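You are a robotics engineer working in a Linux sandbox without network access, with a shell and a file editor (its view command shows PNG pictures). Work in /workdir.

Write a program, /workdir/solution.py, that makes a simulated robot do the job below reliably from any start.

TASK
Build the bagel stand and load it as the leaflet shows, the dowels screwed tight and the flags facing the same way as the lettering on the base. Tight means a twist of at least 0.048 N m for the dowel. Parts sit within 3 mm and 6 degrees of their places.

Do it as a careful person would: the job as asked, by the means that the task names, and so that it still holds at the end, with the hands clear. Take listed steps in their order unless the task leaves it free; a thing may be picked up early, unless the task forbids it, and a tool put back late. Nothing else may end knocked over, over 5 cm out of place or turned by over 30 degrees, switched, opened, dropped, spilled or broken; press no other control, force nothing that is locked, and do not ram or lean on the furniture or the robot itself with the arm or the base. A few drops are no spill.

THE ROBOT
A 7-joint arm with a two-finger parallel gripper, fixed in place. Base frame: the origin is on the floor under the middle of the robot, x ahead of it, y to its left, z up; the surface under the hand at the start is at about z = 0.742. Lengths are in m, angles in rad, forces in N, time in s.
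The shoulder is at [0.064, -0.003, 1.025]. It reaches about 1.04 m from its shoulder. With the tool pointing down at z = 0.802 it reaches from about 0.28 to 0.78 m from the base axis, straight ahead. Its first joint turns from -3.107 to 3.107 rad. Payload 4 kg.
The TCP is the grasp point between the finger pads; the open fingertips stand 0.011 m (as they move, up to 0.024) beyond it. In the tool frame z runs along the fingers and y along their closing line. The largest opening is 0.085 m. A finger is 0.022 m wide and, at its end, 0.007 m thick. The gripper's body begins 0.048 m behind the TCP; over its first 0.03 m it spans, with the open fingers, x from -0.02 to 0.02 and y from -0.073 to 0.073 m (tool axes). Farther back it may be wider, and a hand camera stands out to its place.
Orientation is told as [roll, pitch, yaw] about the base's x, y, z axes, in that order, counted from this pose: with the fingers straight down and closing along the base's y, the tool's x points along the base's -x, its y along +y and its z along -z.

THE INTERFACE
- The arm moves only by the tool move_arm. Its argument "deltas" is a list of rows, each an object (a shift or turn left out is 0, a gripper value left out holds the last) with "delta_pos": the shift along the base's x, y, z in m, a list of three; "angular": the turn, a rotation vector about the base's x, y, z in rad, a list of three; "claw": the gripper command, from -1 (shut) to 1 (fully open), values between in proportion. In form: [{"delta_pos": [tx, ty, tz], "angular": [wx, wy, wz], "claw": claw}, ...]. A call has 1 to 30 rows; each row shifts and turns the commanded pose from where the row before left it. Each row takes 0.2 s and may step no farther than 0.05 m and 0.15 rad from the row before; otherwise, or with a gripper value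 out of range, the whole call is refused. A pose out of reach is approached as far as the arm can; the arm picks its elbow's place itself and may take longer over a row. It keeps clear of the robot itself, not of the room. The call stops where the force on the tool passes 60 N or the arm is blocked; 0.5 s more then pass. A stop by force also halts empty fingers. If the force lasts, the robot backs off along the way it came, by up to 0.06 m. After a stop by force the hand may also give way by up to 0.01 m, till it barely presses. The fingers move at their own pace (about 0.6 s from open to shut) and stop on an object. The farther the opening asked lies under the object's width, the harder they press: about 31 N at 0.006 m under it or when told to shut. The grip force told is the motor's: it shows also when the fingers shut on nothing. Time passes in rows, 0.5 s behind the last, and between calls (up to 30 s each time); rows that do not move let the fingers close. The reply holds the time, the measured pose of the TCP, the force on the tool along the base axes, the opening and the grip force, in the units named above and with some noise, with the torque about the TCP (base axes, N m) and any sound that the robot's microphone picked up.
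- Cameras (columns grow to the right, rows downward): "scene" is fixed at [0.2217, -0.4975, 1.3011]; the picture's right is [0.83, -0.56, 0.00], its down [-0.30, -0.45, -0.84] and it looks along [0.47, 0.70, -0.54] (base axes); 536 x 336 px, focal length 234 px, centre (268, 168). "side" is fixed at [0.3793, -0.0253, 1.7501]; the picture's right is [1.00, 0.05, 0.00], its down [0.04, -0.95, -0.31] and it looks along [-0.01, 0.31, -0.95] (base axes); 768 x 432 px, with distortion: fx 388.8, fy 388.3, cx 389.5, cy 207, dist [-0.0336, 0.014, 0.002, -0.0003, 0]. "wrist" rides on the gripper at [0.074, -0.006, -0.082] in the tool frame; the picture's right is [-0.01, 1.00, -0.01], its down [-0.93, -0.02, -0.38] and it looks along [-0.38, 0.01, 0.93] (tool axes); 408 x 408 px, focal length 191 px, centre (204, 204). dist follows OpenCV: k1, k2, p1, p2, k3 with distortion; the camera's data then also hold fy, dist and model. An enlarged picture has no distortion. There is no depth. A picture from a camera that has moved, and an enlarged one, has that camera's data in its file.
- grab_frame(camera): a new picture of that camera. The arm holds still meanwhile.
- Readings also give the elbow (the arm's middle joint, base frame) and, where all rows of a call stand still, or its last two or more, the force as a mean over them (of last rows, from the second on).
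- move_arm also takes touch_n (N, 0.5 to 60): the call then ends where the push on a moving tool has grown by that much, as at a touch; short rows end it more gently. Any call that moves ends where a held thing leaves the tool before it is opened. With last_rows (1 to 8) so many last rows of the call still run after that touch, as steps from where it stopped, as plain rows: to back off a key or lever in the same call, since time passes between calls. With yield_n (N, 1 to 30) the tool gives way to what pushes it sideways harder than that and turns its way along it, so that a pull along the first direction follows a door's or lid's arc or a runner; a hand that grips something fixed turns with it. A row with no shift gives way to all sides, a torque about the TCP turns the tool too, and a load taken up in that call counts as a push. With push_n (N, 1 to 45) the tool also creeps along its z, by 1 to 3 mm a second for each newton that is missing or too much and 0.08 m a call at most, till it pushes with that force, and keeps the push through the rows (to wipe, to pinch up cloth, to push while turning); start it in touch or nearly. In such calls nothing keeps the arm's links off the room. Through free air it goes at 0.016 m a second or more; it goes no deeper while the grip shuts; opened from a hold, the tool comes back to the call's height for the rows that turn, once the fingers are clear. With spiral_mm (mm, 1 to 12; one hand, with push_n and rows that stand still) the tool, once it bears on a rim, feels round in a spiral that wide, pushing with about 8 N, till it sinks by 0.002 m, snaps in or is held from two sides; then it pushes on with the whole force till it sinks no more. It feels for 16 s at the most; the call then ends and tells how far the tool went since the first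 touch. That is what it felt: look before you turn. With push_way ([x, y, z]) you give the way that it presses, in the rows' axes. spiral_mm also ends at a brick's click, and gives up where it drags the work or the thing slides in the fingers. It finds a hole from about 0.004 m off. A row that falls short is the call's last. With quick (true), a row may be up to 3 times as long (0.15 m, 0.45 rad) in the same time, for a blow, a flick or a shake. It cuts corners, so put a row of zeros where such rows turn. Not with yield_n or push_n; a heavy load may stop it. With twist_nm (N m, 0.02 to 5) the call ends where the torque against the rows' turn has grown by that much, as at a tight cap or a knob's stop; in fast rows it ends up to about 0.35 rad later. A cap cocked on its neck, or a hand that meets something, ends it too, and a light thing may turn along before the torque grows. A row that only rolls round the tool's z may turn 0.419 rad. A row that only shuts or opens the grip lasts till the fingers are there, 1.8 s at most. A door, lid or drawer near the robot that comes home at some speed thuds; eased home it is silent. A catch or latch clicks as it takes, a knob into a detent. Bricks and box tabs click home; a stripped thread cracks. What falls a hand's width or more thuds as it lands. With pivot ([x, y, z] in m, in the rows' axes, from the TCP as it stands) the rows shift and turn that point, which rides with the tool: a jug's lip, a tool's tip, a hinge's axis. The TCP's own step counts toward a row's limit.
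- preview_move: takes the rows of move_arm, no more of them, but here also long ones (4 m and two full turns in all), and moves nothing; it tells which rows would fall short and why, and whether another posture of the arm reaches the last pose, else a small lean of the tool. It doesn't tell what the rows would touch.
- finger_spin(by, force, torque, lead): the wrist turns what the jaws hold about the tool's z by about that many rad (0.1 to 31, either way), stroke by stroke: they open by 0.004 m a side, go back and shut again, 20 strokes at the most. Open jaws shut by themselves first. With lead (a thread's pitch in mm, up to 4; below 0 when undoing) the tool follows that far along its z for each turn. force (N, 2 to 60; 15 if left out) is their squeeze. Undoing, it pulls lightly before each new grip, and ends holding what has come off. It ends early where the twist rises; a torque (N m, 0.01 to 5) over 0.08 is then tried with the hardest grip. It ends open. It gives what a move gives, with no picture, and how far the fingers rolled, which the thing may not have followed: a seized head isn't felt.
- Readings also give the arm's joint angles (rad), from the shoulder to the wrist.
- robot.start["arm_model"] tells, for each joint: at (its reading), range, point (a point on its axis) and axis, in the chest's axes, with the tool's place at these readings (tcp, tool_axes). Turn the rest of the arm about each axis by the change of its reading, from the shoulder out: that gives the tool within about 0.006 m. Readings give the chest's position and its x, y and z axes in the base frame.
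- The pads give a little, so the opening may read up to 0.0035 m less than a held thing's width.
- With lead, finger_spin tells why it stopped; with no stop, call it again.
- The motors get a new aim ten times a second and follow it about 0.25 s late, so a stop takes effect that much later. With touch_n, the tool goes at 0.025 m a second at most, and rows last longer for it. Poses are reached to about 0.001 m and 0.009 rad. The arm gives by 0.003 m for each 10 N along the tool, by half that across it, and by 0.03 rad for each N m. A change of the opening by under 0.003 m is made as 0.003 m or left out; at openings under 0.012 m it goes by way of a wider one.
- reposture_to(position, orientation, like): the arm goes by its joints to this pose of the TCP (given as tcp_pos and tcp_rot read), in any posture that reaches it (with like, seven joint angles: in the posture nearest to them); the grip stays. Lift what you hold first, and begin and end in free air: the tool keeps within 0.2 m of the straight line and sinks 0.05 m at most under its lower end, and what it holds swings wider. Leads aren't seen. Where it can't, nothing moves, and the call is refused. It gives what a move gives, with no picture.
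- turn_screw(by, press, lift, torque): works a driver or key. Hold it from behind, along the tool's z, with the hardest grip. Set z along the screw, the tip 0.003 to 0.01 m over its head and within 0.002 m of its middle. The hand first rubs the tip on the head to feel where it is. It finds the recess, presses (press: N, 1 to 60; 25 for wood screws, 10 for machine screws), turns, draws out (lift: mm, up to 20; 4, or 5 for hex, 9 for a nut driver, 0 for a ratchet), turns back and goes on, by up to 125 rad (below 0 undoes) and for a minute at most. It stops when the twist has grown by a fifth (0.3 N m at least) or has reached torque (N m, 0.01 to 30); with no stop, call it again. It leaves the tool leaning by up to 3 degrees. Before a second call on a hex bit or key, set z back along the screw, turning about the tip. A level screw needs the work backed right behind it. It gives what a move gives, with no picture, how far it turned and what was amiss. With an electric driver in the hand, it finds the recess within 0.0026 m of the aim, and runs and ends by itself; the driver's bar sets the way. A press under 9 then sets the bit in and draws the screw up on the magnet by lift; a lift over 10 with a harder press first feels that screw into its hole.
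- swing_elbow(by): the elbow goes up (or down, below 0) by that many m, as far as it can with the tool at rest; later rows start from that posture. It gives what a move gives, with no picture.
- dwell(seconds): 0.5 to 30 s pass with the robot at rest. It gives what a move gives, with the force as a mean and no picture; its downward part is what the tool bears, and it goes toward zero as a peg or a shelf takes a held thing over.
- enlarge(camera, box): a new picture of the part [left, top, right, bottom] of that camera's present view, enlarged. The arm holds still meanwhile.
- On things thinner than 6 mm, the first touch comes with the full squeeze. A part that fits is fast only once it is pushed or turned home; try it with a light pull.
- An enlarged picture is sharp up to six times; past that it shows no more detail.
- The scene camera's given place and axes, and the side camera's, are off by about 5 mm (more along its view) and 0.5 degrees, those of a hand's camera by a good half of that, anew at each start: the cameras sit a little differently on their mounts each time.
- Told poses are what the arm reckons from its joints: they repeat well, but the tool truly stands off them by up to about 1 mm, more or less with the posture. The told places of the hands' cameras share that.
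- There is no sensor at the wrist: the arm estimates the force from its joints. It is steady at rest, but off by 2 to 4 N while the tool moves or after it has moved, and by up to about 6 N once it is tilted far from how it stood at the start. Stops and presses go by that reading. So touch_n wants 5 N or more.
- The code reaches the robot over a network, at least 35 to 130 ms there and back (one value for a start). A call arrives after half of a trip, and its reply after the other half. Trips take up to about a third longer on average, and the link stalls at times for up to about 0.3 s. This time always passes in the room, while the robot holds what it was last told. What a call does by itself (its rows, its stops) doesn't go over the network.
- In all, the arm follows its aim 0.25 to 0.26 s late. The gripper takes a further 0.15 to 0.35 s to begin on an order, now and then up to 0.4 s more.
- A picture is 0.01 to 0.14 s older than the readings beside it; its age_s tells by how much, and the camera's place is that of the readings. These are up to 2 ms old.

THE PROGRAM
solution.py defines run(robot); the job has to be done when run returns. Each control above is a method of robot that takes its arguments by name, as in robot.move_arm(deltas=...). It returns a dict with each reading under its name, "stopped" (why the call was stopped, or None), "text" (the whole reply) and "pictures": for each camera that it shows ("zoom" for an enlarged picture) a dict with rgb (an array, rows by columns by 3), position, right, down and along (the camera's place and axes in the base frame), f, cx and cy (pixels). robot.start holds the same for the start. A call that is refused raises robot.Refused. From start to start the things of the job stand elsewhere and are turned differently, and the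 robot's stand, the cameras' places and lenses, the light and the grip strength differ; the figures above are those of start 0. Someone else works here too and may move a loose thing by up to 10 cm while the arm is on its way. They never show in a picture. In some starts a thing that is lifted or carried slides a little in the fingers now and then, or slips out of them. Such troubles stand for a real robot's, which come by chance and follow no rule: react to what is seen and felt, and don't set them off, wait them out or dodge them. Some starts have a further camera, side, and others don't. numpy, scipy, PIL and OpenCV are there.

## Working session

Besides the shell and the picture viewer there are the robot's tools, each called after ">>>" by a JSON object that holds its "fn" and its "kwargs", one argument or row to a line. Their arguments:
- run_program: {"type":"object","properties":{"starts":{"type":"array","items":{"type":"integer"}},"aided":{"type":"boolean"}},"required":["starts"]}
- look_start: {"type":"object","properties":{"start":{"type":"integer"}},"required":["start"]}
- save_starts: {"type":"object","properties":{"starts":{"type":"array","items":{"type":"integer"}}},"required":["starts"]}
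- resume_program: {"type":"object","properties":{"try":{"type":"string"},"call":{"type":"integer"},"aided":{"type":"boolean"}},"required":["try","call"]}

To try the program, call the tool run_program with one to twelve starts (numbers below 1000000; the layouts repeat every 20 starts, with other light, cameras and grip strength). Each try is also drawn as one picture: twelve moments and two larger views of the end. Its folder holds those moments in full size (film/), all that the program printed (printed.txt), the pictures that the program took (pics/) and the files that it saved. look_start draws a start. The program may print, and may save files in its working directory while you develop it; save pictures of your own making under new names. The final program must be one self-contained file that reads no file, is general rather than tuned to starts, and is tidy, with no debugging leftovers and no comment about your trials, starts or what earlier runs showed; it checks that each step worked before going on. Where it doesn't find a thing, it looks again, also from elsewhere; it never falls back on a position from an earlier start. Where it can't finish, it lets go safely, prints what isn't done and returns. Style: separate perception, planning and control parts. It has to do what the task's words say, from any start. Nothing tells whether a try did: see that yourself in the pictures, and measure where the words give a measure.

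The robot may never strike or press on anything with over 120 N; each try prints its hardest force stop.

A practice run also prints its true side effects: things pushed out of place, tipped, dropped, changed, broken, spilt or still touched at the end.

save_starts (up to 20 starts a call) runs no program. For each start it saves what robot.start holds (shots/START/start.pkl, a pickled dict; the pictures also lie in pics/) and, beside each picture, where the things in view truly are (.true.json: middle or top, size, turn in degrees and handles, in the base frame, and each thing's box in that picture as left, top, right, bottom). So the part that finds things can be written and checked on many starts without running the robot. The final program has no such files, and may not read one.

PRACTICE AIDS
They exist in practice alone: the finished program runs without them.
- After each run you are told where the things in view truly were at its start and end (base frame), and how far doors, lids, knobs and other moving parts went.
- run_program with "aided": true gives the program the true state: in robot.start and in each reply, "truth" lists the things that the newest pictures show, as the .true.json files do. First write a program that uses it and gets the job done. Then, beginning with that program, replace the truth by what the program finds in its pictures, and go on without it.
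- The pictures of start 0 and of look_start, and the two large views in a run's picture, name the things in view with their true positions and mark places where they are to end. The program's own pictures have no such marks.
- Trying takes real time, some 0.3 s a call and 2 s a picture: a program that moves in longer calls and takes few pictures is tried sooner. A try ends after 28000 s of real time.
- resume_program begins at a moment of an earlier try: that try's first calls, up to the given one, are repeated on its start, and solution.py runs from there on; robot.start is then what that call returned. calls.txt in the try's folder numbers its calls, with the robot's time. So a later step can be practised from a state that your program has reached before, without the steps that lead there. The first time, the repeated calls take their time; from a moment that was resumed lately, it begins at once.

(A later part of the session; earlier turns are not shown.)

```bash
cd /workdir && cat src/3_planning.py
```

```text
# ======================================================================== planning

TABLE_GUESS = 0.742
BAGEL_COUNTS = dict(golden=3, brown=2, lime=3)
LEAST_GAP, EASY_GAP, TRAVEL_GAP, TRAVEL_HEIGHT = 0.0012, 0.015, 0.025, 0.14
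FINGERTIP_GAP, APPROACH = 0.0022, 0.05
MOST_WRIST_USE = np.array([0.8, 0.93, 0.78])


@dataclass(frozen=True)
class Step:
    """A part to go on a post, with the nominal height of its origin over the base's top."""
    kind: str
    colour: str
    post: int
    height: float

    def __str__(self):
        return f"{self.colour} {self.kind} on the {('left', 'middle', 'right')[self.post]}"


def alike(part, others):
    """Those of the things or steps that are of the same kind and colour as this one."""
    return [other for other in others if (other.kind, other.colour) == (part.kind, part.colour)]


def job_stages(leaflet):
    """The leaflet's numbered stages in their order, each as steps whose order is free."""
    def stage(kind, colours, height, layer=0):
        return [Step(kind, colour, post, height) for post, colour in enumerate(colours)
                if layer < BAGEL_COUNTS.get(colour, 1)]

    layers = [stage("bagel", leaflet.bagels, COLLAR_HEIGHT + (layer + 0.5) * BAGEL_HEIGHT, layer)
              for layer in range(max(BAGEL_COUNTS.values()))]
    return [stage("dowel", ["beech"] * 3, POST_HEIGHT),
            stage("collar", ["white"] * 3, COLLAR_HEIGHT / 2), *layers,
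            stage("flag", leaflet.flags, POST_HEIGHT - SOCKET_DEPTH + SOCKET_HEIGHT)]


class Scene:
    """What is known to be on the table."""

    def __init__(self):
        self.table, self.scale, self.shapes, self.base = TABLE_GUESS, 1.0, kit_shapes(1.0), None
        self.board, self.cups, self.loose, self.work_area = [], [], [], []
        self.stages, self.done = [], []

    def set_base(self, pose, scale):
        self.table, self.scale = pose[2, 3] - BASE_HEIGHT * scale, scale
        self.shapes = kit_shapes(scale)
        self.base = Thing("base", "wood", self.shapes["base"], pose)
        self.work_area += list(self.base.points[:, :2])

    def seat(self, step):
        """The part of a step, where it belongs."""
        place = self.scale * np.array([(step.post - 1) * PITCH, 0, step.height])
        return Thing(step.kind, step.colour, self.shapes[step.kind],
                     self.base.pose @ pose_of(place), hidden_under=self.base.position[2] + 0.001)

    def post(self, number):
        return self.seat(Step("dowel", "beech", number, POST_HEIGHT))

    def entry(self, step):
        """Where a step's part first meets the stand: a dowel at a hole, others at a post's top."""
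        if step.kind == "dowel":
            return hole_places(self.base.pose, self.scale)[step.post]
        return self.post(step.post).position

    @property
    def fitted(self):
        return [self.seat(step) for step in self.done]

    @property
    def posts(self):
        return [thing for thing in self.fitted if thing.kind == "dowel"]

    @property
    def open_stages(self):
        """What is left of the stages, in their order."""
        stages = [[step for step in stage if step not in self.done] for stage in self.stages]
        return [stage for stage in stages if stage]

    def solids(self, but=None):
        things = [self.base] + self.fitted + self.loose if self.base else []
        return [block(4, 4, 0, self.table)] + self.board + self.cups + [
            solid for thing in things if thing is not but for solid in thing.solids]

    def missing(self, part):
        """How many parts like this one are not yet on the stand."""
        count = dict(dowel=3, collar=3).get(part.kind, BAGEL_COUNTS.get(part.colour, 1))
        return count - len(alike(part, self.done))

    def note(self, found):
        """Take in newly seen loose parts; they replace what was thought to be there."""
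        fixed = self.board + [solid for thing in [self.base] + self.fitted for solid in thing.solids]
        found = best_distinct([thing for thing in found
                               if all(solid.distance(thing.middle) > 0 for solid in fixed)])
        kept = [old for old in self.loose if not any(overlap(old, new) for new in found)]
        self.loose = []
        for thing in sorted(found + kept, key=lambda thing: -thing.match):
            if thing.match > SURE_MATCH or len(alike(thing, self.loose)) < self.missing(thing):
                self.loose.append(thing)
        self.work_area += [thing.position[:2] for thing in found if thing.match > SURE_MATCH]
        for dowel in (thing for thing in self.loose if thing.hidden_under and thing in found):
            foot = pose_of(np.append(apply(dowel.pose, dowel.shape.bottom * UP)[:2], self.table))
            cup = Shape([], [cylinder(CUP_RADIUS, 0, CUP_HEIGHT), cylinder(RACK_RADIUS, 0, 0.008)])
            self.cups = cup.solids_at(foot) + [
                old for old in self.cups if level_distance(old.pose, foot) > 0.02]


# ---- Ways to hold a part.

@dataclass
class Grip:
    """The tool's pose in a held part's frame, the part's width there, the opening to come with.

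    The hand may come askew, where the closing fingers turn the part into line.
    """
    hand: np.ndarray
    width: float
    opening: float
    penalty: float
    skew: float = 0.0

    def hand_at(self, part):
        return part.spun(self.skew).pose @ self.hand


def pinch(axes, height, width, depth, across=0.0):
    """The tool's pose that has a point on the part's axis at a depth behind the fingertips."""
    return pose_of(height * UP - axes @ [across, 0, finger_reach(width) - depth], axes)


def ring_grips(shape):
    """By the rim, clear of what it lies on. A leaning hand can follow it down the post."""
    width, room = 2 * shape.solids[0].half[0], shape.height / 2 - FINGERTIP_GAP
    for lean, penalty in ((0.65, 0), (0.8, 1.0), (0.3, 0.1), (0.0, 0.1)):
        across = (room / (np.sin(lean) + np.cos(lean)) - PAD_HALF_WIDTH) * min(1, lean / 0.5)
        depth = (room - (across + PAD_HALF_WIDTH) * np.sin(lean)) / np.cos(lean)
        hand = pinch(hand_axes(0, lean), 0, width, depth, across)
        yield Grip(hand, width, width + 0.014, penalty)
        yield Grip(hand, width, width + 0.008, penalty + 0.7)


def dowel_grips(shape):
    """Near the top. With little lean the camera sees the stud."""
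    width = 2 * shape.solids[0].half[0]
    for lean, penalty in ((0.25, 0), (0.0, 0.3), (0.42, 0.8), (0.6, 2.0), (0.8, 3.0)):
        yield Grip(pinch(hand_axes(0, lean), -0.016, width, 0.016), width, 0.032, penalty)


def flag_grips(shape):
    """By the plate's faces, or else by its ends."""
    length, thickness, height = 2 * shape.solids[1].half
    for lean, penalty in ((0.0, 0), (0.3, 0.1), (0.55, 0.4), (0.8, 1.0)):
        depth = 0.013 - 0.004 * lean
        by_faces = pinch(hand_axes(0, lean), 0.6 * height, thickness, depth)
        yield Grip(by_faces, thickness, 0.014, penalty + 0.7)
        for skew in (0, -0.3, 0.3, -0.6, 0.6):
            yield Grip(by_faces, thickness, 0.03, penalty + 2.5 * abs(skew), skew)
        for slant in (0, -0.25, 0.25):
            by_ends = pinch(hand_axes(np.pi / 2 + slant, lean), 0.45 * height, length, depth)
            yield Grip(by_ends, length, length + 0.018, penalty + 1.2 + 10 * abs(slant))
            yield Grip(by_ends, length, length + 0.008, penalty + 1.9 + 10 * abs(slant))


def grips_for(part):
    return dict(dowel=dowel_grips, flag=flag_grips).get(part.kind, ring_grips)(part.shape)


def look_alikes(part):
    """The part in the poses that its symmetry doesn't tell apart."""
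    return [part.spun(2 * angle) for angle in half_turn(2 if part.kind == "flag" else 24)]


def turned_like(seat, part):
    """The seat, spun as far as its symmetry allows toward the way that the part is turned."""
    spin = bearing(part.pose[:3, 0] @ seat.pose[:3, :3])
    return seat.spun(spin - wrap(spin, np.pi) if seat.kind == "flag" else spin)


def stand_off(seated, hand, entry):
    """The part's pose over and short of the point that it enters by, so that both are in view."""
    back, over = dict(dowel=(0.022, 0.015), flag=(0.036, 0.045)).get(seated.kind, (0.046, 0.015))
    heading = unit(np.cross(UP, hand[:3, 1]))
    return pose_of(entry - back * heading + (over - seated.shape.bottom) * UP, seated.pose[:3, :3])


@dataclass
class Delivery:
    """How a held part goes to its seat: its pose there, and from how high it is let go."""
    seated: Thing
    drop: float


# ---- The arm and its paths.


class Reach:
    """The arm's kinematics: what it can reach with its elbow up, and in which posture."""

    def __init__(self, start):
        model = start["arm_model"]
        chest = pose_of(start["chest position"], np.array(start["chest axes"]).T)
        self.readings, self.ranges = np.array(model["at"]), np.array(model["range"])
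        self.joints = joints = apply(chest, model["point"])
        self.joint_axes = np.array(model["axis"]) @ chest[:3, :3].T
        self.tool = chest @ pose_of(model["tcp"], np.array(model["tool_axes"]).T)
        self.shoulder = np.append(joints[0, :2], joints[1, 2])
        self.upper_arm, self.forearm = norm(joints[3] - joints[1]), norm(joints[5] - joints[3])
        self.hand_length = norm(self.tool[:3, 3] - joints[5])
        self.failed = []  # poses that the arm was sent to and didn't get to

    def azimuth(self, point):
        return bearing(point - self.shoulder)

    def spot(self, azimuth, radius, z):
        return np.append((self.shoulder + radius * toward(azimuth))[:2], z)

    def tool_pose(self, posture):
        pose = np.eye(4)
        for point, axis, angle in zip(self.joints, self.joint_axes, posture - self.readings):
            axes = turn(angle * axis)
            pose = pose @ pose_of(point - axes @ point, axes)
        return pose @ self.tool

    def wrist_and_elbow(self, pose):
        wrist = pose[:3, 3] - self.hand_length * pose[:3, 2]
        line = wrist - self.shoulder
        span = min(norm(line), self.upper_arm + self.forearm)
        along = (span ** 2 + self.upper_arm ** 2 - self.forearm ** 2) / (2 * span)
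        rise = np.sqrt(max(self.upper_arm ** 2 - along ** 2, 0))
        slope = np.arctan2(line[2], norm(line[:2]))
        upward = np.cos(slope) * UP - np.sin(slope) * toward(bearing(line))
        return wrist, self.shoulder + along * unit(line) + rise * upward

    def posture(self, pose, like=np.zeros(7)):
        """Joint angles for a pose. Of the two ways to bend the wrist, the one more like that."""
        wrist, elbow = self.wrist_and_elbow(pose)
        first = self.azimuth(wrist)
        upper, fore = [np.pi / 2 - np.arctan2(link[2], link @ toward(first))
                       for link in (elbow - self.shoulder, wrist - elbow)]
        hand = (turn(first * UP) @ turn([0, fore, 0])).T @ pose[:3, :3]
        options = [np.array([first, upper, 0, fore - upper, -bearing(way * hand[:, 2]),
                             way * np.arccos(np.clip(hand[2, 2], -1, 1)), bearing(way * hand[2])])
                   for way in (1, -1)]
        return min(options, key=lambda option: norm((option - like)[[4, 6]]))

    def strain(self, pose):
        """0 for an easy pose, about 1 near a joint's end, infinite for one out of reach."""
        wrist = pose[:3, 3] - self.hand_length * pose[:3, 2] - self.shoulder
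        stretch = norm(wrist) / (self.upper_arm + self.forearm)
        if not 0.39 < stretch < 0.988 or wrist @ toward(self.azimuth(pose[:3, 3])) < 0.17:
            return np.inf
        use = np.max(np.abs(self.posture(pose) / self.ranges[:, 1])[4:] / MOST_WRIST_USE)
        if use > 1:
            return np.inf
        failures = sum(norm((pose - other)[:3] * [1, 1, 1, 10]) < 0.6 for other in self.failed)
        return (use ** 4 + max(0, stretch - 0.95) / 0.05 + max(0, 0.46 - stretch) / 0.1
                + 4 * failures)


@dataclass
class Route:
    """A way through free air: straight up, by the joints through some postures, straight down."""
    lifted: np.ndarray
    postures: list
    over: np.ndarray


def line_between(start, goal, step, turn_step):
    """Poses from just after the start to the goal, at most those steps apart."""
    shift, twist = (goal - start)[:3, 3], turn_vector(goal[:3, :3] @ start[:3, :3].T)
    count = int(np.ceil(max(norm(shift) / step, norm(twist) / turn_step, 1)))
    return [pose_of(start[:3, 3] + t * shift, turn(t * twist) @ start[:3, :3])
            for t in np.arange(1, count + 1) / count]


def postures_between(start, goal, step):
    """Postures from just after the start to the goal. The last joint takes longer steps."""
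    count = int(np.ceil(max(*np.abs(goal - start) / step / [1, 1, 1, 1, 1, 1, 4], 1)))
    return np.linspace(start, goal, count + 1)[1:]


def lattice(box, spacing=0.008):
    """Points all over the surface of a sheared box that is given by its eight corners."""
    cube = box.reshape(2, 2, 2, 3)
    counts = [int(norm(np.diff(cube, axis=k), axis=-1).max() / spacing) + 2 for k in range(3)]
    shares = corners(*[np.linspace(0, 1, count) for count in counts])
    shares = shares[np.any(shares % 1 == 0, axis=1)]
    weights = [np.column_stack([1 - share, share]) for share in shares.T]
    return np.einsum("na,nb,nc,abcd->nd", *weights, cube)


class Planner:
    """Weighs poses and paths of the hand against the arm's reach and the things around."""

    def __init__(self, scene, reach, mount):
        self.scene, self.reach, self.mount = scene, reach, mount
        camera = apply(mount, corners((-0.016, 0.016), (-0.016, 0.016), (-0.034, 0.002)))
        boxes = [PALM, camera, corners((-0.055, -0.032), (-0.018, 0.018), (-0.12, -0.079)),
                 corners((0.035, 0.07), (-0.006, 0.006), (-0.13, -0.108)),
                 corners((0.035, 0.08), (-0.047, 0.047), (-0.17, -0.14))]
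        shell = np.vstack([*map(lattice, boxes), lathe((0.028, -0.1), (0.0375, -0.103))])
        wrist = np.outer(np.linspace(-0.135, -reach.hand_length, 10), UP)
        self._body = np.vstack([np.column_stack([shell, np.full(len(shell), 0.004)]),
                                np.column_stack([wrist, np.linspace(0.044, 0.062, 10)])])
        self._hands = {}

    def _hand(self, opening):
        """The hand as balls: rows of x, y, z and radius."""
        key = round(opening, 3)
        if key not in self._hands:
            fingers = np.vstack([lattice(piece) for piece in finger_pieces(key)])
            margin = np.interp(finger_reach(key) - fingers[:, 2], [0.02, 0.05], [0, 0.003])
            self._hands[key] = np.vstack([np.column_stack([fingers, margin]), self._body])
        return self._hands[key]

    def gaps(self, pose, opening, solids, load=None):
        """The distance from the arm, the hand and its load to each solid, up to 0.05 m."""
        balls = self._hand(opening)
        wrist, elbow = self.reach.wrist_and_elbow(pose)
        carried = np.empty((0, 3)) if load is None else load.points[::3]
        points = np.vstack([apply(pose, balls[:, :3]), np.linspace(wrist, elbow, 8),
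                            apply(pose, carried)])
        radii = np.concatenate([balls[:, 3], np.full(8, 0.06), np.zeros(len(carried))])
        gaps = np.full(len(solids), 0.05)
        for k, solid in enumerate(solids):
            near = norm(points - solid.pose[:3, 3], axis=1) - radii < norm(solid.half) + 0.05
            if near.any():
                gaps[k] = min(0.05, np.min(solid.distance(points[near]) - radii[near]))
        return gaps

    def tightness(self, pose, opening, solids, rises=(0,)):
        """Grows as the hand comes near things or strays from the work area; infinite at a touch."""
        gaps = np.min([self.gaps(shifted(pose, rise * UP), opening, solids) for rise in rises], axis=0)
        if gaps.min() < LEAST_GAP:
            return np.inf
        points = apply(pose, self._hand(opening)[::4, :3])
        borders = ConvexHull(self.scene.work_area + [self.reach.shoulder[:2]]).equations
        outside = (points[:, :2] @ borders[:, :2].T + borders[:, 2]).max(axis=1)
        strayed = np.max(outside - 0.04 - 0.3 * (points[:, 2] - self.scene.table), initial=0)
        return 0.25 * np.sum(np.maximum(EASY_GAP / gaps - 1, 0)) + (strayed / 0.03) ** 2

    @staticmethod
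    def cheapest(options, further_cost):
        """The least total cost and its choice, from (cost, choice) pairs and a dearer second cost."""
        best = np.inf, None
        for cost, choice in sorted(options, key=lambda option: option[0]):
            if cost >= best[0]:
                break
            best = min(best, (cost + further_cost(choice), choice), key=lambda option: option[0])
        return best

    def rank(self, part):
        """Parts that are surely recognised and near come first; that frees the way to far ones."""
        return -min(part.match, SURE_MATCH), norm(part.position - self.reach.shoulder)

    def delivery(self, step, grip):
        """The cost and the best way of bringing a part that is held like this to its seat."""
        seat, solids, options = self.scene.seat(step), self.scene.solids(), []
        entry = self.scene.entry(step)
        for seated in look_alikes(seat):
            hand = seated.pose @ grip.hand
            waiting = stand_off(seated, hand, entry) @ grip.hand
            strain = max(self.reach.strain(hand), self.reach.strain(waiting))
            options += [(strain + drop / 0.02, Delivery(seated, drop))
                        for drop in (np.arange(0, 0.1, 0.006) if seat.shape.bore else [0])]

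        def tightness(option):
            hand = shifted(option.seated.pose, option.drop * UP) @ grip.hand
            return self.tightness(hand, grip.width + 0.01, solids)

        return self.cheapest(options, tightness)

    def grasp(self, part, step):
        """The best grip for a step's part, with the part turned to suit it; None if there is none."""
        solids, options, deliveries = self.scene.solids(but=part), [], {}
        for turned, grip in itertools.product(look_alikes(part), grips_for(part)):
            hand = grip.hand_at(turned)
            strain = max(self.reach.strain(hand), self.reach.strain(shifted(hand, APPROACH * UP)))
            options.append((grip.penalty + strain, (turned, grip)))

        def further_cost(option):
            turned, grip = option
            rises, key = np.linspace(0, APPROACH, 3), grip.hand.tobytes()
            cost = self.tightness(grip.hand_at(turned), grip.opening, solids, rises)
            if cost < np.inf and key not in deliveries:
                deliveries[key] = self.delivery(step, grip)[0]
            return cost + deliveries.get(key, 0)

        return self.cheapest(options, further_cost)[1]

    def raised(self, pose, z):
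        """The pose lifted to a height, and drawn in or out as far as the arm needs for that."""
        lifted = shifted(pose, max(z - pose[2, 3], 0) * UP)
        outward = toward(self.reach.azimuth(pose[:3, 3]))
        shifts = sorted(np.arange(-0.25, 0.1, 0.01), key=abs)
        options = (shifted(lifted, shift * outward) for shift in shifts)
        return next((option for option in options if self.reach.strain(option) < np.inf), lifted)

    def routes(self, start, posture, goal, z):
        """Ways to the goal at a height: directly, and with the hand hanging upright halfway."""
        reach = self.reach
        lifted, over = self.raised(start, z), self.raised(goal, z)
        first = posture if is_near(start, lifted, 0.003, 1) else reach.posture(lifted, posture)
        last = reach.posture(over, reach.posture(goal))
        yield Route(lifted, [first, last], over)
        middle = (lifted + over)[:3, 3] / 2
        halfway = pose_of(middle, hand_axes(reach.azimuth(middle) + (first + last)[6] / 2))
        yield Route(lifted, [first, reach.posture(self.raised(halfway, z)), last], over)

    def route(self, start, posture, goal, opening, load=None):
        """The lowest way to the goal that keeps clear of things, and neither dips nor strays."""
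        solids = self.scene.solids()
        ends = [self.gaps(pose, opening, solids, load) for pose in (start, goal)]
        wanted = np.minimum(np.minimum(*ends) - 0.002, TRAVEL_GAP)
        lowest = self.scene.table + np.clip(min(start[2, 3], goal[2, 3]) - self.scene.table,
                                            TRAVEL_HEIGHT, 0.22)

        def shortfall(route):
            swung = [self.reach.tool_pose(posture) for leg in itertools.pairwise(route.postures)
                     for posture in postures_between(*leg, 0.06)]
            places = np.array([route.lifted, *swung])[:, :3, 3]
            radii = norm((places - self.reach.shoulder)[:, :2], axis=1)
            astray = max(0, radii.max() - radii[[0, -1]].max() - 0.03,
                         lowest - 0.02 - places[:, 2].min())
            poses = (line_between(start, route.lifted, 0.02, 1) + swung
                     + line_between(route.over, goal, 0.02, 1))
            gaps = np.min([self.gaps(pose, opening, solids, load) for pose in poses], axis=0)
            return 20 * astray + 200 * np.max(wanted - gaps, initial=0)

        return self.cheapest([(rise + 0.1 * len(route.postures), route)
                              for rise in np.arange(0, 0.25, 0.03)
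                              for route in self.routes(start, posture, goal, lowest + rise)],
                             shortfall)[1]

    def camera_at(self, eye, heading, pitch):
        """The tool's pose that has the camera at eye, looking down and by pitch toward heading."""
        axes = hand_axes(heading, pitch + np.arcsin(-self.mount[0, 2]))
        return pose_of(eye - axes @ self.mount[:3, 3], axes)

    def viewpoint(self, target, slant, start, opening, distance=0.3, side_cost=lambda side: 0):
        """An easy pose, near the start, from which the camera sees some points past the fingers.

        It looks at about that slant from upright; side_cost weighs the bearings to look from.
        """
        solids, middle, options = self.scene.solids(), target.mean(axis=0), []
        for side, tilt in itertools.product(2 * half_turn(16), (slant, 0.6 * slant)):
            eye = middle + distance * (np.sin(tilt) * toward(side) + np.cos(tilt) * UP)
            sight = np.linspace(target, eye, 30)
            hidden = sum(np.mean((solid.distance(sight) < 0).any(axis=0))
                         for solid in solids if solid.distance(middle) > 0.003)
            cost = side_cost(side) + 4 * hidden + 3 * (slant - tilt)
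            for roll, pitch in itertools.product(np.linspace(-1.8, 1.8, 7), (-0.4, -0.1, 0.2, 0.5)):
                pose = self.camera_at(eye, self.reach.azimuth(eye) + roll, pitch)
                x, y, z = (middle - eye) @ pose[:3, :3] @ self.mount[:3, :3]
                if abs(x) < 0.5 * z and -0.6 * z < y < 0.05 * z:
                    change = pose - start
                    way = 2 * norm(change[:3, 3]) + 0.3 * norm(change[:3, :3])
                    options.append((cost + way + self.reach.strain(pose), pose))
        return self.cheapest(options, lambda pose: np.sum(
            0.05 / np.maximum(self.gaps(pose, opening, solids), 1e-9) - 1)
            + self.tightness(pose, opening, solids))[1]
```

```bash
cd /workdir && head -c 29000 src/4_control.py
```

```text
# ========================================================================= control

DOWN_AXES = np.diag([-1.0, 1.0, -1.0])
ATTEMPTS = 6
TIGHTENING_TORQUE = 0.07
SOFT_GRIP, LEAST_FIRM_GRIP = 0.8, 3.0
TOLERANCE = 0.003, np.radians(6)
SURVEY_SHIFTS = 0, 0.15, -0.15
# The hand's roll, lean and height over the base.
CALIBRATION_STATIONS = (2, 0, 0.18), (0, 0.5, 0.2), (-2, 0, 0.18), (-1, 0.3, 0.22), (1, 0.3, 0.22)


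class Setback(Exception):
    """A step went wrong in a way that another attempt may mend."""


class Arm:
    """Moves the arm and the gripper, and keeps their latest readings."""

    def __init__(self, robot, reach):
        self.robot, self.reach, self.state = robot, reach, robot.start

    @property
    def pose(self):
        axes = Rotation.from_euler("xyz", self.state["tcp_rot"]).as_matrix() @ DOWN_AXES
        return pose_of(self.state["tcp_pos"], axes)

    @property
    def opening(self):
        return self.state["opening"]

    @property
    def squeeze(self):
        return self.state["finger_force"]

    @property
    def posture(self):
        return np.array(self.state["joint angles"])

    def mean_squeeze(self, level):
        """The grip force, averaged till it is clear on which side of a level it lies."""
        readings = [self.squeeze]
        while len(readings) < 6 and abs(np.mean(readings) - level) * len(readings) < 0.65:
            self.state = self.robot.dwell(seconds=0.5)
            readings.append(self.squeeze)
        return np.mean(readings)

    def is_at(self, goal, distance, angle):
        return is_near(self.pose, goal, distance, angle)

    def slide(self, goal, step=0.02, **options):
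        """Go along a straight line. Tells whether nothing stopped the arm."""
        poses = [self.pose, *line_between(self.pose, goal, step, 0.1), goal]
        rows = [dict(delta_pos=(b - a)[:3, 3].tolist(),
                     angular=turn_vector(b[:3, :3] @ a[:3, :3].T).tolist())
                for a, b in itertools.pairwise(poses)]
        for first in range(0, len(rows), 30):
            self.state = self.robot.move_arm(deltas=rows[first:first + 30], **options)
            if self.state["stopped"]:
                return False
        return True

    def swing(self, postures):
        """Go by the joints through these postures. Tells whether nothing stopped the arm."""
        for leg in itertools.pairwise([self.posture, *postures]):
            for posture in postures_between(*leg, 1.2):
                pose = self.reach.tool_pose(posture)
                angles = Rotation.from_matrix(pose[:3, :3] @ DOWN_AXES).as_euler("xyz")
                self.state = self.robot.reposture_to(
                    position=pose[:3, 3].tolist(), orientation=angles.tolist(),
                    like=posture.tolist())
                if self.state["stopped"]:
                    return False
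        return True

    def travel(self, route, goal):
        return ((self.is_at(route.lifted, 0.003, 1) or self.slide(route.lifted, 0.03))
                and self.swing(route.postures[1:])
                and (self.is_at(goal, 0.003, 0.02) or self.slide(goal, 0.03)))

    def rise(self, height, step=0.02):
        return self.slide(shifted(self.pose, height * UP), step)

    def settle(self, goal):
        """Take out what is left of the error after a move through free air."""
        for _ in range(2):
            if not self.is_at(goal, 0.0005, 0.005):
                self.slide(goal)

    def set_opening(self, width):
        claw = float(np.clip(2 * width / MAX_OPENING - 1, -1, 1))
        self.state = self.robot.move_arm(deltas=[dict(claw=claw)] * 2)
        if self.state["stopped"]:
            self.state = self.robot.move_arm(deltas=[dict(claw=claw)] * 2)

    def screw_in(self):
        """Spin what stands between the fingers. Tells whether it took the tightening torque."""
        self.state = self.robot.finger_spin(by=28, force=15, torque=TIGHTENING_TORQUE,
                                            lead=THREAD_LEAD_MM)
        return "torque asked" in (self.state["stopped"] or "")


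class Camera:
    """Takes enlarged pictures with the hand's camera and returns them as views."""

    def __init__(self, robot, arm):
        self.robot, self.arm = robot, arm
        picture = robot.grab_frame(camera="wrist")["pictures"]["wrist"]
        self.mount = inverse(arm.pose) @ told_pose(picture)
        self.f, self.size = picture["f"], min(picture["rgb"].shape[:2])
        self.centre = np.array([picture["cx"], picture["cy"]])
        self.mount_error, self.cast = np.eye(4), None

    def _enlarge(self, left, top, side):
        box = [int(left), int(top), int(left) + int(side), int(top) + int(side)]
        picture = self.robot.enlarge(camera="wrist", box=box)["pictures"]["zoom"]
        hand = [apply(self.arm.pose, piece) for piece in finger_pieces(self.arm.opening) + [PALM]]
        cast = paper_colour(picture["rgb"]) if self.cast is None else self.cast
        return View(picture, self.mount_error, cast, hand)

    def wide(self):
        """Two views that cover what the camera sees beyond the fingers."""
        side = int(0.68 * self.size)
        return [self._enlarge(left, 0, side) for left in (0, self.size - side)]

    def close_up(self, points, margin):
        """A view that just holds these points and a margin round them."""
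        local = apply(inverse(self.arm.pose @ self.mount @ self.mount_error), points).reshape(-1, 3)
        depth = np.maximum(local[:, 2:], 0.02)
        low, high = [np.clip(self.centre + self.f * pick((local[:, :2] + side) / depth, axis=0),
                             0, self.size) for pick, side in ((np.min, -margin), (np.max, margin))]
        side = np.clip(np.max(high - low), self.size / 6, 0.9 * self.size)
        return self._enlarge(*np.clip((low + high - side) / 2, 0, self.size - side), side)


class Pilot:
    """Takes the hand and its camera from place to place, clear of what is on the table."""

    def __init__(self, robot):
        self.scene, self.reach = Scene(), Reach(robot.start)
        self.arm = Arm(robot, self.reach)
        self.camera = Camera(robot, self.arm)
        self.planner = Planner(self.scene, self.reach, self.camera.mount)

    def go(self, goal, load=None):
        """Travel through free air; a load is given in the tool frame."""
        arm = self.arm
        if not arm.travel(self.planner.route(arm.pose, arm.posture, goal, arm.opening, load), goal):
            raise Setback(f"the arm stopped on its way ({arm.state['stopped']})")
        if not arm.is_at(goal, 0.004, 0.03):
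            self.reach.failed.append(goal)
            raise Setback("a pose is out of reach")

    def look_at(self, points, margin, slant, **options):
        """Go where the camera sees these points well, and take a view of them."""
        pose = self.planner.viewpoint(points[::len(points) // 24 + 1], slant, self.arm.pose,
                                      self.arm.opening, **options)
        if pose is None:
            raise Setback("there is no place to look from")
        self.go(pose)
        return self.camera.close_up(points, margin)

    def look_twice(self, points, margin, slant):
        """Two views from directions well apart."""
        first = self.look_at(points, margin, slant)
        used = bearing(first.eye - points.mean(axis=0))
        return [first, self.look_at(points, margin, slant,
                                    side_cost=lambda side: 3 * abs(abs(wrap(side - used)) - 1.7))]

    def hover(self, azimuth, far=False):
        """Go high over the near or the far part of the table."""
        radius, height, pitch = (0.68, 0.42, 0.1) if far else (0.55, 0.46, -0.25)
        eye = self.reach.spot(azimuth, radius, self.scene.table + height)
        self.go(self.planner.camera_at(eye, azimuth, pitch))


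class Scout:
    """Looks for things, and keeps the scene up to date with what it sees."""

    def __init__(self, pilot):
        self.pilot, self.scene, self.reach = pilot, pilot.scene, pilot.reach
        self.camera, self.planner = pilot.camera, pilot.planner
        self.ahead = self.reach.azimuth(pilot.arm.pose[:3, 3])

    def sight_holes(self, base_pose, scale, doubt):
        sightings = []
        for number, hole in enumerate(hole_places(base_pose, scale)):
            view = self.camera.close_up(hole, doubt + 0.008)
            pixel = find_insert(view, hole, doubt)
            if pixel is not None:
                sightings.append((view, number, pixel))
        return sightings

    def search_base(self):
        """A rough pose of the bare base and sightings of its three holes."""
        for offset in (0, -0.6, 0.6, -0.3, 0.3, -1.0, 1.0):
            self.pilot.hover(self.ahead + offset)
            views = self.camera.wide()
            for guess in base_candidates(views, views[0].eye, TABLE_GUESS, base_shape(), 0.55):
                sightings = self.sight_holes(guess.pose, 1.0, 0.028)
                if len(sightings) == 3:
                    return guess.pose, sightings
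        raise Setback("the base is nowhere to be seen")

    def measure_base(self):
        """Locate the base and calibrate the camera, by the holes as seen from several sides."""
        guess, sightings = self.search_base()
        pose, scale, _, _ = calibrate(sightings, guess)
        azimuth = self.reach.azimuth(pose[:3, 3])
        for count, (roll, lean, height) in enumerate(CALIBRATION_STATIONS, 1):
            over = pose[:3, 3] + height * UP - 0.08 * lean * toward(azimuth + roll)
            self.pilot.go(pose_of(over, hand_axes(azimuth + roll, lean)))
            sightings += self.sight_holes(pose, scale, 0.018)
            pose, scale, mount_error, miss = calibrate(sightings, guess)
            if miss > 0.0015:
                raise Setback("the views of the base's holes disagree")
            self.camera.mount_error = mount_error
            if count >= 3 and len(sightings) >= 14 - count:
                self.scene.set_base(pose, scale)
                self.ahead = azimuth
                return
        raise Setback("the base's holes are seen too seldom")

    def track_base(self, views):
        """Make sure that the stand is where it was, or else locate it anew."""
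        scene, known = self.scene, self.scene.base
        seen = refine(known, [view.without(scene.fitted) for view in views], BASE_SLACK)
        if seen.match > FAIR_MATCH and np.abs(seen.points - known.points).max() < 0.004:
            return
        guesses = base_candidates(views, known.position, scene.table, known.shape, 0.25)
        seen = max([seen] + [refine(guess, views, BASE_SLACK) for guess in guesses],
                   key=lambda base: base.match - level_distance(base.pose, known.pose))
        seen = fit(seen, self.pilot.look_twice(seen.points, 0.02, 0.3), BASE_SLACK / 2)
        if seen.match < 0.35:
            raise Setback("the stand is nowhere to be seen")
        reversed_ends = seen.pose[:3, 0] @ known.pose[:3, 0] < 0
        scene.set_base(seen.spun(np.pi * reversed_ends).pose, scene.scale)

    def find_parts(self, views, middle, radius):
        """Bring the scene's loose parts round a point into line with these views."""
        scene = self.scene
        views = [view.without(scene.fitted) for view in views]
        scene.loose = [old for old in scene.loose if not is_gone(old, views)]
        chart = TableMap(views, middle, radius)
        scene.note([thing for part in kit_parts(scene.shapes)
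                    if scene.missing(part) and (part.kind != "dowel" or len(views) > 1)
                    for thing in find_standing(chart, part, scene.table)])

    def survey(self, shift=0.0):
        """Look over the whole table and note the loose parts anew. Returns the views."""
        views = []
        for offset, far in ((-0.55, False), (-0.3, True), (0.3, True), (0.55, False), (0, False)):
            self.pilot.hover(self.ahead + shift + offset, far)
            views += self.camera.wide()
        if self.camera.cast is None:
            self.camera.cast = np.median([view.cast for view in views], axis=0)
            for view in views:
                view.cast = self.camera.cast
        self.track_base(views)
        self.scene.loose = []
        self.find_parts(views, self.scene.base.position, 0.6)
        return views

    def read_leaflet(self):
        for shift in SURVEY_SHIFTS:
            readings = [leaflet for view in self.survey(shift)
                        for leaflet in read_leaflets(view, self.scene.table)]
            if readings:
                leaflet = max(readings, key=lambda leaflet: leaflet.match)
                self.scene.board, self.scene.stages = leaflet.board, job_stages(leaflet)
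                return
        raise Setback("the leaflet is nowhere to be seen")

    def find_front(self):
        """Turn the base's frame so that the lettered side is its front."""
        base, scores = self.scene.base, {}
        for side in (1, -1):
            face, outward = side_face(base, side), bearing(side * base.pose[:3, 1])
            view = self.pilot.look_at(face[::23, ::20].reshape(-1, 3), 0.012, 0.55, distance=0.36,
                                      side_cost=lambda side: 4 * abs(wrap(side - outward)))
            scores[side] = lettering_score(view, face)
        if scores[1] > scores[-1]:
            self.scene.base = base.spun(np.pi)

    def choose(self, steps):
        """One of these steps, a part for it that was freshly looked at, its grip, and the views."""
        scene = self.scene
        needed = {part: step for step in reversed(steps) for part in alike(step, scene.loose)}
        for known, step in sorted(needed.items(), key=lambda pair: self.planner.rank(pair[0])):
            if known.kind == "dowel":
                views = self.pilot.look_twice(known.points, 0.05, 0.6)
            else:
                views = [self.pilot.look_at(known.points, 0.1, 0.25, distance=0.33)]
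            scene.loose = [old for old in scene.loose if not overlap(old, known)]
            self.find_parts(views, known.middle, 0.16)
            for part in [part for part in alike(step, scene.loose) if overlap(part, known)]:
                scene.work_area.append(part.position[:2])
                if plan := self.planner.grasp(part, step):
                    return step, *plan, views
        raise Setback("no such part is found within the hand's reach")

    def inspect(self, step):
        """The step's part as two views show it on the stand, or None if it isn't there."""
        seat = self.scene.seat(step)
        views = self.pilot.look_twice(seat.points, 0.02, 0.6)
        if seat.shape.bore:
            views = [view.without([self.scene.post(step.post)]) for view in views]
        seen = fit(seat, views, slack(0.002, 0.002, 0.02, 0.08 * (step.kind == "flag")))
        return seen if seen.match > FAIR_MATCH else None


class Fitter:
    """Takes parts in the hand and fits them to the stand."""

    def __init__(self, pilot):
        self.pilot, self.scene, self.reach = pilot, pilot.scene, pilot.reach
        self.arm, self.camera, self.planner = pilot.arm, pilot.camera, pilot.planner
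        self.taken = None  # the part in the hand, where it was before
        self.grip = None

    @property
    def load(self):
        """The part in the hand, in the tool frame."""
        return replace(self.taken, pose=inverse(self.grip.hand), hidden_under=0.0)

    @property
    def held(self):
        return self.load.at(self.arm.pose @ self.load.pose)

    def holds(self):
        return (abs(self.arm.opening - self.grip.width) < 0.0025 + 0.12 * self.grip.width
                and (self.taken.kind == "bagel" or self.arm.squeeze > LEAST_FIRM_GRIP))

    def squeeze_softly(self, width):
        """Close on soft food a little farther each time, till the grip just carries it.

        The jaws take no small steps, and they drive hard where they stall a millimetre short of
        their order. So each try starts from a wider opening and aims barely under the last.
        """
        opening = 0.99 * width
        while opening > 0.88 * width:
            self.arm.set_opening(opening)
            squeeze = self.arm.mean_squeeze(SOFT_GRIP)
            if squeeze > SOFT_GRIP:
                return
            opening -= 0.0002 if squeeze > SOFT_GRIP / 2 else 0.0004
            self.arm.set_opening(opening + 0.005)
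        raise Setback("the fingers find nothing between them")

    def grasp(self, part, grip, views=()):
        """Look once more from just over the part, then close the fingers on it."""
        arm = self.arm
        arm.set_opening(grip.opening)
        self.pilot.go(shifted(grip.hand_at(part), APPROACH * UP))
        self.scene.loose = [other for other in self.scene.loose if not overlap(other, part)]
        close = self.camera.close_up(part.points, 0.012).without(self.scene.posts)
        part = fit(part, [close, *views], RESTING_SLACK[part.kind] / 2)
        if match_of(part, [close]) < 0.5:
            raise Setback("the part is no longer where it was")
        hand = grip.hand_at(part)
        arm.slide(shifted(hand, 0.8 * APPROACH * UP))
        arm.slide(hand, 0.004, touch_n=7)
        if not arm.is_at(hand, 0.003, 0.03):
            self.reach.failed.append(hand)
            raise Setback("the fingers met something on their way down")
        if part.kind == "bagel":
            self.squeeze_softly(grip.width)
        else:
            arm.set_opening(grip.width - 0.005)
        self.taken, self.grip = part, grip

    def take(self, part, grip, views):
        self.grasp(part, grip, views if len(views) > 1 else ())
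        if not (self.holds() and self.arm.rise(APPROACH, 0.01) and self.holds()):
            raise Setback("the part isn't in the hand")

    def let_go(self):
        self.arm.set_opening(max(self.grip.width + 0.008, 0.026))
        self.taken = self.grip = None

    def put_back(self):
        """Set down what the hand holds where it came from, and lift the hand clear."""
        if self.taken and self.holds() and self.measure_load():
            hand = self.taken.pose @ self.grip.hand
            self.pilot.go(shifted(hand, APPROACH * UP), self.load)
            self.arm.slide(shifted(hand, 0.001 * UP), 0.004, touch_n=7)
        if self.taken:
            self.let_go()
        if self.arm.pose[2, 3] < self.scene.table + TRAVEL_HEIGHT + APPROACH:
            self.arm.rise(APPROACH)

    def measure_load(self, view=None):
        """Correct the held part's pose in the hand from a view. Tells whether it is there."""
        held = self.held
        seen = fit_held(held, view or self.camera.close_up(held.points, 0.014), self.arm.pose)
        if seen.match > 0.4:
            self.grip = replace(self.grip, hand=inverse(seen.pose) @ self.arm.pose)
        return seen.match > 0.4

    def sight_entry(self, step, view):
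        """Where the view shows the hole or the post's top that the step's part goes to."""
        entry = self.scene.entry(step)
        if step.kind == "dowel":
            pixel = find_insert(view, entry, 0.008)
            return None if pixel is None else view.on_level(pixel, entry[2])
        top = replace(self.scene.post(step.post), hidden_under=entry[2] - 0.025)
        seen = fit(top, [view.without([self.held])], slack(0.0015))
        return seen.position if seen.match > 0.45 else None

    def line_up(self, step):
        """Bring the held part near its place, and measure both in one view. Gives the delivery."""
        entry = self.scene.entry(step)
        for _ in range(3):
            planned, delivery = self.grip, self.planner.delivery(step, self.grip)[1]
            if delivery is None:
                raise Setback("the part can't be brought to its place as it is held")
            seated = delivery.seated
            waiting = stand_off(seated, seated.pose @ planned.hand, entry)
            self.pilot.go(waiting @ planned.hand, self.load)
            view = self.camera.close_up(np.vstack([self.held.points, entry]), 0.014)
            if not (self.holds() and self.measure_load(view)):
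                raise Setback("the part has left the hand")
            seen = self.sight_entry(step, view)
            if seen is not None and is_near(planned.hand, self.grip.hand, 0.004, 0.06):
                return replace(delivery, seated=seated.at(shifted(seated.pose, seen - entry)))
        raise Setback("the stand isn't where it was")

    def poise(self, pose):
        """Hold the part at this pose, however it has slid in the fingers."""
        for _ in range(3):
            aimed = self.grip.hand
            if not (self.arm.slide(pose @ aimed) and self.measure_load()):
                raise Setback("the part has left the hand")
            self.arm.settle(pose @ self.grip.hand)
            if is_near(aimed, self.grip.hand, 0.0015, 0.02):
                return

    def thread_on(self, step, delivery, offset):
        """Lower the part through its entry, aiming off by an offset. Tells whether it went."""
        arm, seated = self.arm, shifted(delivery.seated.pose, offset)
        depth = self.scene.entry(step)[2] - delivery.seated.points[:, 2].min()
        aim, enough = dict(dowel=(0.0085, 0.005), flag=(depth + 0.001, depth - 0.005)).get(
            step.kind, (0.018, 0.014))
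        self.poise(shifted(seated, (depth + 0.007) * UP))
        home = seated @ self.grip.hand
        arm.slide(shifted(home, (depth - aim) * UP), 0.0015, touch_n=6)
        entered = home[2, 3] + depth - arm.pose[2, 3] > enough
        if entered and delivery.seated.shape.bore:
            arm.slide(shifted(home, (delivery.drop + 0.002) * UP), 0.005, touch_n=9)
        if entered:
            self.let_go()
        arm.rise(max(home[2, 3] + depth + 0.02 - arm.pose[2, 3], APPROACH * entered))
        return entered

    def put(self, step):
        """Line the held part up by sight and lower it into place; feel round if it sticks."""
        for ahead, sideways in ((0, 0), (0, 0), (1, 0), (-1, 0), (0, 1), (0, -1), (2, 0), (-2, 0)):
            delivery, across = self.line_up(step), self.arm.pose[:3, 1]
            offset = 0.002 * (ahead * np.cross(UP, across) + sideways * across)
            if self.thread_on(step, delivery, offset):
                return
        raise Setback("the part doesn't go on")

    def tighten(self, step):
        """Grasp the dowel that stands in its hole from straight above, and screw it tight."""
        arm, post = self.arm, self.scene.post(step.post)
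        loose = post.at(shifted(post.pose, THREAD_TRAVEL * UP))
        hand = pose_of(loose.position - 0.01 * UP, hand_axes(self.reach.azimuth(post.position)))
        arm.set_opening(0.036)
        self.scene.loose.append(loose)
        self.pilot.go(shifted(hand, APPROACH * UP))
        self.scene.loose.remove(loose)
        arm.settle(shifted(hand, APPROACH * UP))
        view = self.camera.close_up(loose.points, 0.015)
        if fit(loose, [view], slack(0.003, 0.002, 0.03)).match < 0.4:
            raise Setback("the dowel doesn't stand in its hole")
        if not arm.slide(hand, 0.005, touch_n=7):
            raise Setback("the fingers met something on their way down")
        tight = any(arm.screw_in() and arm.screw_in() for _ in range(5))
        arm.set_opening(0.03)
        arm.rise(APPROACH)
        if not tight:
            raise Setback("the dowel doesn't come tight")

    def straighten(self, step, part):
        """Grasp a part that is on the stand but not in its seat, and move it there."""
        if plan := self.planner.grasp(part, step):
            self.grasp(*plan)
            seat = turned_like(self.scene.seat(step), self.taken)
            self.arm.slide(shifted(seat.pose @ self.grip.hand, 0.001 * UP), 0.003, touch_n=7)
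            self.let_go()
            self.arm.rise(APPROACH)


class Job:
    """Finds the kit, then takes the leaflet's steps one by one and checks each."""

    def __init__(self, robot):
        self.robot, self.pilot = robot, Pilot(robot)
        self.scene, self.scout, self.fitter = self.pilot.scene, Scout(self.pilot), Fitter(self.pilot)
        self.under_way = None  # the step whose part was taken last, till it is found in place

    def persist(self, action):
        """Try something till it works, with the hand freed after each setback."""
        for attempt in range(ATTEMPTS):
            try:
                if attempt:
                    self.fitter.put_back()
                return action(attempt)
            except (Setback, self.robot.Refused) as setback:
                reason = str(setback)
        raise Setback(reason)

    def prepare(self, _attempt):
        self.scout.measure_base()
        self.scout.read_leaflet()
        self.scout.find_front()

    def is_seated(self, step, part):
        return is_near(turned_like(self.scene.seat(step), part).pose, part.pose, *TOLERANCE)

    def finish(self, step):
        """Tighten the step's part if it is a dowel, check it, and set it right where it is off."""
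        if step.kind == "dowel":
            self.fitter.tighten(step)
        self.scene.done.append(step)
        try:
            part = self.scout.inspect(step)
        finally:
            self.scene.done.remove(step)
        if part is None:
            raise Setback(f"the {step} isn't there")
        if not self.is_seated(step, part):
            if step.kind != "dowel":
                self.fitter.straighten(step, part)
            raise Setback(f"the {step} is off its place")
        self.scene.done.append(step)
        self.under_way = None

    def advance(self, attempt):
        """Get one more step done. After a setback, first see how things stand."""
        if attempt:
            self.scout.survey(SURVEY_SHIFTS[(attempt - 1) % len(SURVEY_SHIFTS)])
        if not (self.under_way and self.scout.inspect(self.under_way)):
            self.under_way = None
            step, part, grip, views = self.scout.choose(self.scene.open_stages[0])
            self.fitter.take(part, grip, views)
            self.under_way = step
            self.fitter.put(step)
        self.finish(self.under_way)

    def run(self):
        try:
            self.persist(self.prepare)
            while self.scene.open_stages:
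                self.persist(self.advance)
            print("The stand is built and loaded.")
        except Setback as setback:
            left = ", ".join(str(step) for stage in self.scene.open_stages for step in stage)
            print(f"Stopped because {setback}. Not done: {left or 'the whole stand'}.")
        with suppress(Setback, self.robot.Refused):
            self.fitter.put_back()
            self.pilot.hover(self.scout.ahead)


def run(robot):
    Job(robot).run()
```

```bash
cd /workdir && tail -c +29001 src/4_control.py; echo ------; cat dev/harness.py; cat dev/mk.sh; cat dev/res.py; cat dev/lg.sh
```

```text
------


# ---- dev harness
import pickle, time, inspect, sys, traceback, zlib, base64
LOG=[]; EXTRA={}; FITS=[]; NOTES=[]; CALLS=[0]; JOB=[]; OUT=open('log.txt','w'); STATES={}
np.set_printoptions(precision=4,suppress=True,linewidth=200)
def log(*a): print('[%d]'%CALLS[0],*a,file=OUT,flush=True)
def note(*a): log('NOTE',*a); NOTES.append('[%d] '%CALLS[0]+' '.join(map(str,a)))
METHODS={n:c for c in (Pilot,Scout,Fitter,Job) for n,f in c.__dict__.items() if inspect.isfunction(f) and n[0]!='_'}
def where(n=3):
    f=sys._getframe(2); o=[]
    while f:
        nm=f.f_code.co_name
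        if nm in METHODS and nm not in('look_at','look_twice','advance','persist','run','prepare','go','hover'): o.append(nm)
        f=f.f_back
    return '<'.join(o[:n])
class Spy:
    def __init__(s,r): s.r=r; s.start=r.start; s.Refused=r.Refused; s.truth=r.start.get('truth')
    def __getattr__(s,n):
        def call(**k):
            CALLS[0]+=1; o=getattr(s.r,n)(**k); s.truth=o.get('truth')
            if 'tcp_pos' in o:
                short=[x for x in o if 'reach' in x]; snd=[(x,o[x]) for x in o if 'sound' in x or 'heard' in x]
                log(n,where(1),len(k.get('deltas',[])),{a:b for a,b in k.items() if a!='deltas'} or '','t%.0f'%o['clock'],np.array(o['tcp_pos']),'F',np.round(o['force'],1),'op %.4f %.1fN'%(o['opening'],o['finger_force']),'q',np.round(o['joint angles'],1),o['stopped'] or '',short or '',snd or '',o.get('fingers rolled',''))
                if short or snd or (o['stopped'] and n!='finger_spin' and where(1)!='thread_on'): note(where(1),(o['stopped'] or '')[:40],short and 'SHORT' or '',snd or '')
            return o
        return call
_enl=Camera._enlarge
def _enlarge(self,*a):
    v=_enl(self,*a); v.index=len(LOG)
    LOG.append(dict(v.picture,tag=where(1),H=self.arm.pose,opening=self.arm.opening,me=self.mount_error,cast=v.cast,truth=self.robot.truth,call=CALLS[0]))
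    log('pic',v.index,where(1)); return v
Camera._enlarge=_enlarge
_fit=fit
def fit(g,views,spread):
    t=_fit(g,views,spread); w=where(1)
    if w!='find_parts':
        FITS.append(dict(tag=w,kind=g.kind,colour=g.colour,guess=g.pose,pose=t.pose,match=t.match,hid=g.hidden_under,views=[v.index for v in views],spread=spread,call=CALLS[0]))
        log('fit',w,g.kind,g.colour,'m %.2f'%t.match,'d',((t.position-g.position)*1e3).round(1),'rot',np.degrees(turn_vector(t.pose[:3,:3]@g.pose[:3,:3].T)).round(1),t.position)
    return t
def traced(name):
    f=getattr(METHODS[name],name)
    def g(self,*a,**k):
        try: r=f(self,*a,**k)
        except Setback as e:
            if not hasattr(e,'seen'): e.seen=1; note('SETBACK',name,e)
            raise
        if name=='choose': log('CHOSE',r[0],r[1].position,'m %.2f'%r[1].match,'lean %.2f w %.3f op %.3f skew %.1f'%(angle_between(r[2].hand[:3,2],-UP),r[2].width,r[2].opening,r[2].skew))
        if name=='survey': log('LOOSE',[(t.colour,round(t.match,2)) for t in self.scene.loose])
        if name=='squeeze_softly': log('SOFT %.4f %.1f'%(self.arm.opening,self.arm.squeeze))
        if name=='sight_entry': log('entry',None if r is None else ((r-self.scene.entry(a[0]))*1e3).round(1))
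        if name in('prepare','advance'):
            sc=self.scene; STATES[CALLS[0]]=dict(pose=sc.base.pose,scale=sc.scale,me=self.pilot.camera.mount_error,cast=self.pilot.camera.cast,stages=[[tuple(vars(s).values()) for s in st] for st in sc.stages],done=[tuple(vars(s).values()) for s in sc.done],
                loose=[(t.kind,t.colour,t.pose,t.match,t.hidden_under) for t in sc.loose],fix=[tuple(vars(s).values()) for s in sc.board],cups=[tuple(vars(s).values()) for s in sc.cups],area=list(sc.work_area)); log('STATE saved',len(sc.done))
        return r
    setattr(METHODS[name],name,g)
for _n in METHODS: traced(_n)
_init=Job.__init__
def __init(self,r): _init(self,r); JOB.append(self)
Job.__init__=__init
def restore(j,blob):
    d=pickle.loads(zlib.decompress(base64.b64decode(blob))); sc=j.scene; sc.set_base(d['pose'],d['scale']); j.pilot.camera.mount_error=d['me']; j.pilot.camera.cast=d['cast']; j.scout.ahead=j.pilot.reach.azimuth(sc.base.position)
    sc.stages=[[Step(*s) for s in st] for st in d['stages']]; sc.done=[Step(*s) for s in d['done']]; sc.loose=[Thing(k,c,sc.shapes[k],p,m,h) for k,c,p,m,h in d['loose']]
    sc.board=[Solid(*s) for s in d['fix'][-2:]]; sc.cups=[Solid(*s) for s in d['cups']]; sc.work_area=d['area']
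run2=run
def run(robot):
    t0=time.process_time()
    try: run2(Spy(robot))
    except Exception: note('CRASH',traceback.format_exc()[-500:])
    finally:
        j=JOB[-1]
        if j.scene.base: EXTRA.update(pose=j.scene.base.pose,scale=j.scene.scale,table=j.scene.table,seats=[(str(s),s.kind,s.colour,j.scene.seat(s).pose) for st in j.scene.stages for s in st])
        EXTRA.update(me=j.pilot.camera.mount_error,mount=j.pilot.camera.mount,start={k:v for k,v in robot.start.items() if k!='pictures'},fits=FITS,states=STATES,notes=NOTES)
        pickle.dump(LOG,open('d.pkl','wb')); pickle.dump(EXTRA,open('x.pkl','wb'))
        print('done',len(j.scene.done) if j.scene else None,'cpu %.0f'%(time.process_time()-t0),'; '.join(NOTES)[-900:])
#!/bin/sh
cd /workdir; cat src/[1-4]_*.py dev/harness.py "$@" > solution.py; python3 -c "import ast;ast.parse(open('solution.py').read())"
# usage: res.py RUN NDONE [extra files]: builds solution.py that resumes from the state with NDONE steps done; prints the call
import sys,pickle,zlib,base64,os
x=pickle.load(open('/workdir/runs/%s/x.pkl'%sys.argv[1],'rb'))
c=[k for k,v in x['states'].items() if len(v['done'])==int(sys.argv[2])][0]
open('/tmp/res.py','w').write('\nBLOB=%r\ndef run2(robot):\n    j=Job(robot); restore(j,BLOB); j.prepare=lambda a:None; MAIN(j)\ndef MAIN(j): j.run() if hasattr(j,"run") else j.build()\n'%base64.b64encode(zlib.compress(pickle.dumps(x['states'][c]))))
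os.system('/workdir/dev/mk.sh /tmp/res.py '+' '.join(sys.argv[3:])); print('resume at call',c+x.get('first',0))
#!/bin/sh
# compact log: run pattern
grep -E "$2" /workdir/runs/$1/log.txt | sed -E 's/ q \[[^]]*\]//; s/move_arm //; s/\[ +/[/g; s/ +\]/]/g; s/  +/ /g; s/\{.by.: 28[^}]*\}//; s/the twist at the wrist rose to the/TW/' | cut -c1-${3:-150}
```

```bash
cd /workdir && ls runs | tail -5 && ls dev
```

```text
029_start19
030_start19
031_start19
032_start19
033_start19
c1.py
cal.py
col.py
data.py
e1.py
e2.py
e3.py
e4.py
e5.py
e6.py
e7.py
e8.py
e9.py
fits.py
harness.py
lg.sh
lib.py
m.py
md.py
mk.sh
mont.py
res.py
t1.py
t2.py
t3.py
t4.py
t5.py
t6.py
t7.py
t8.py
t9.py
tr.py
truth.py
```

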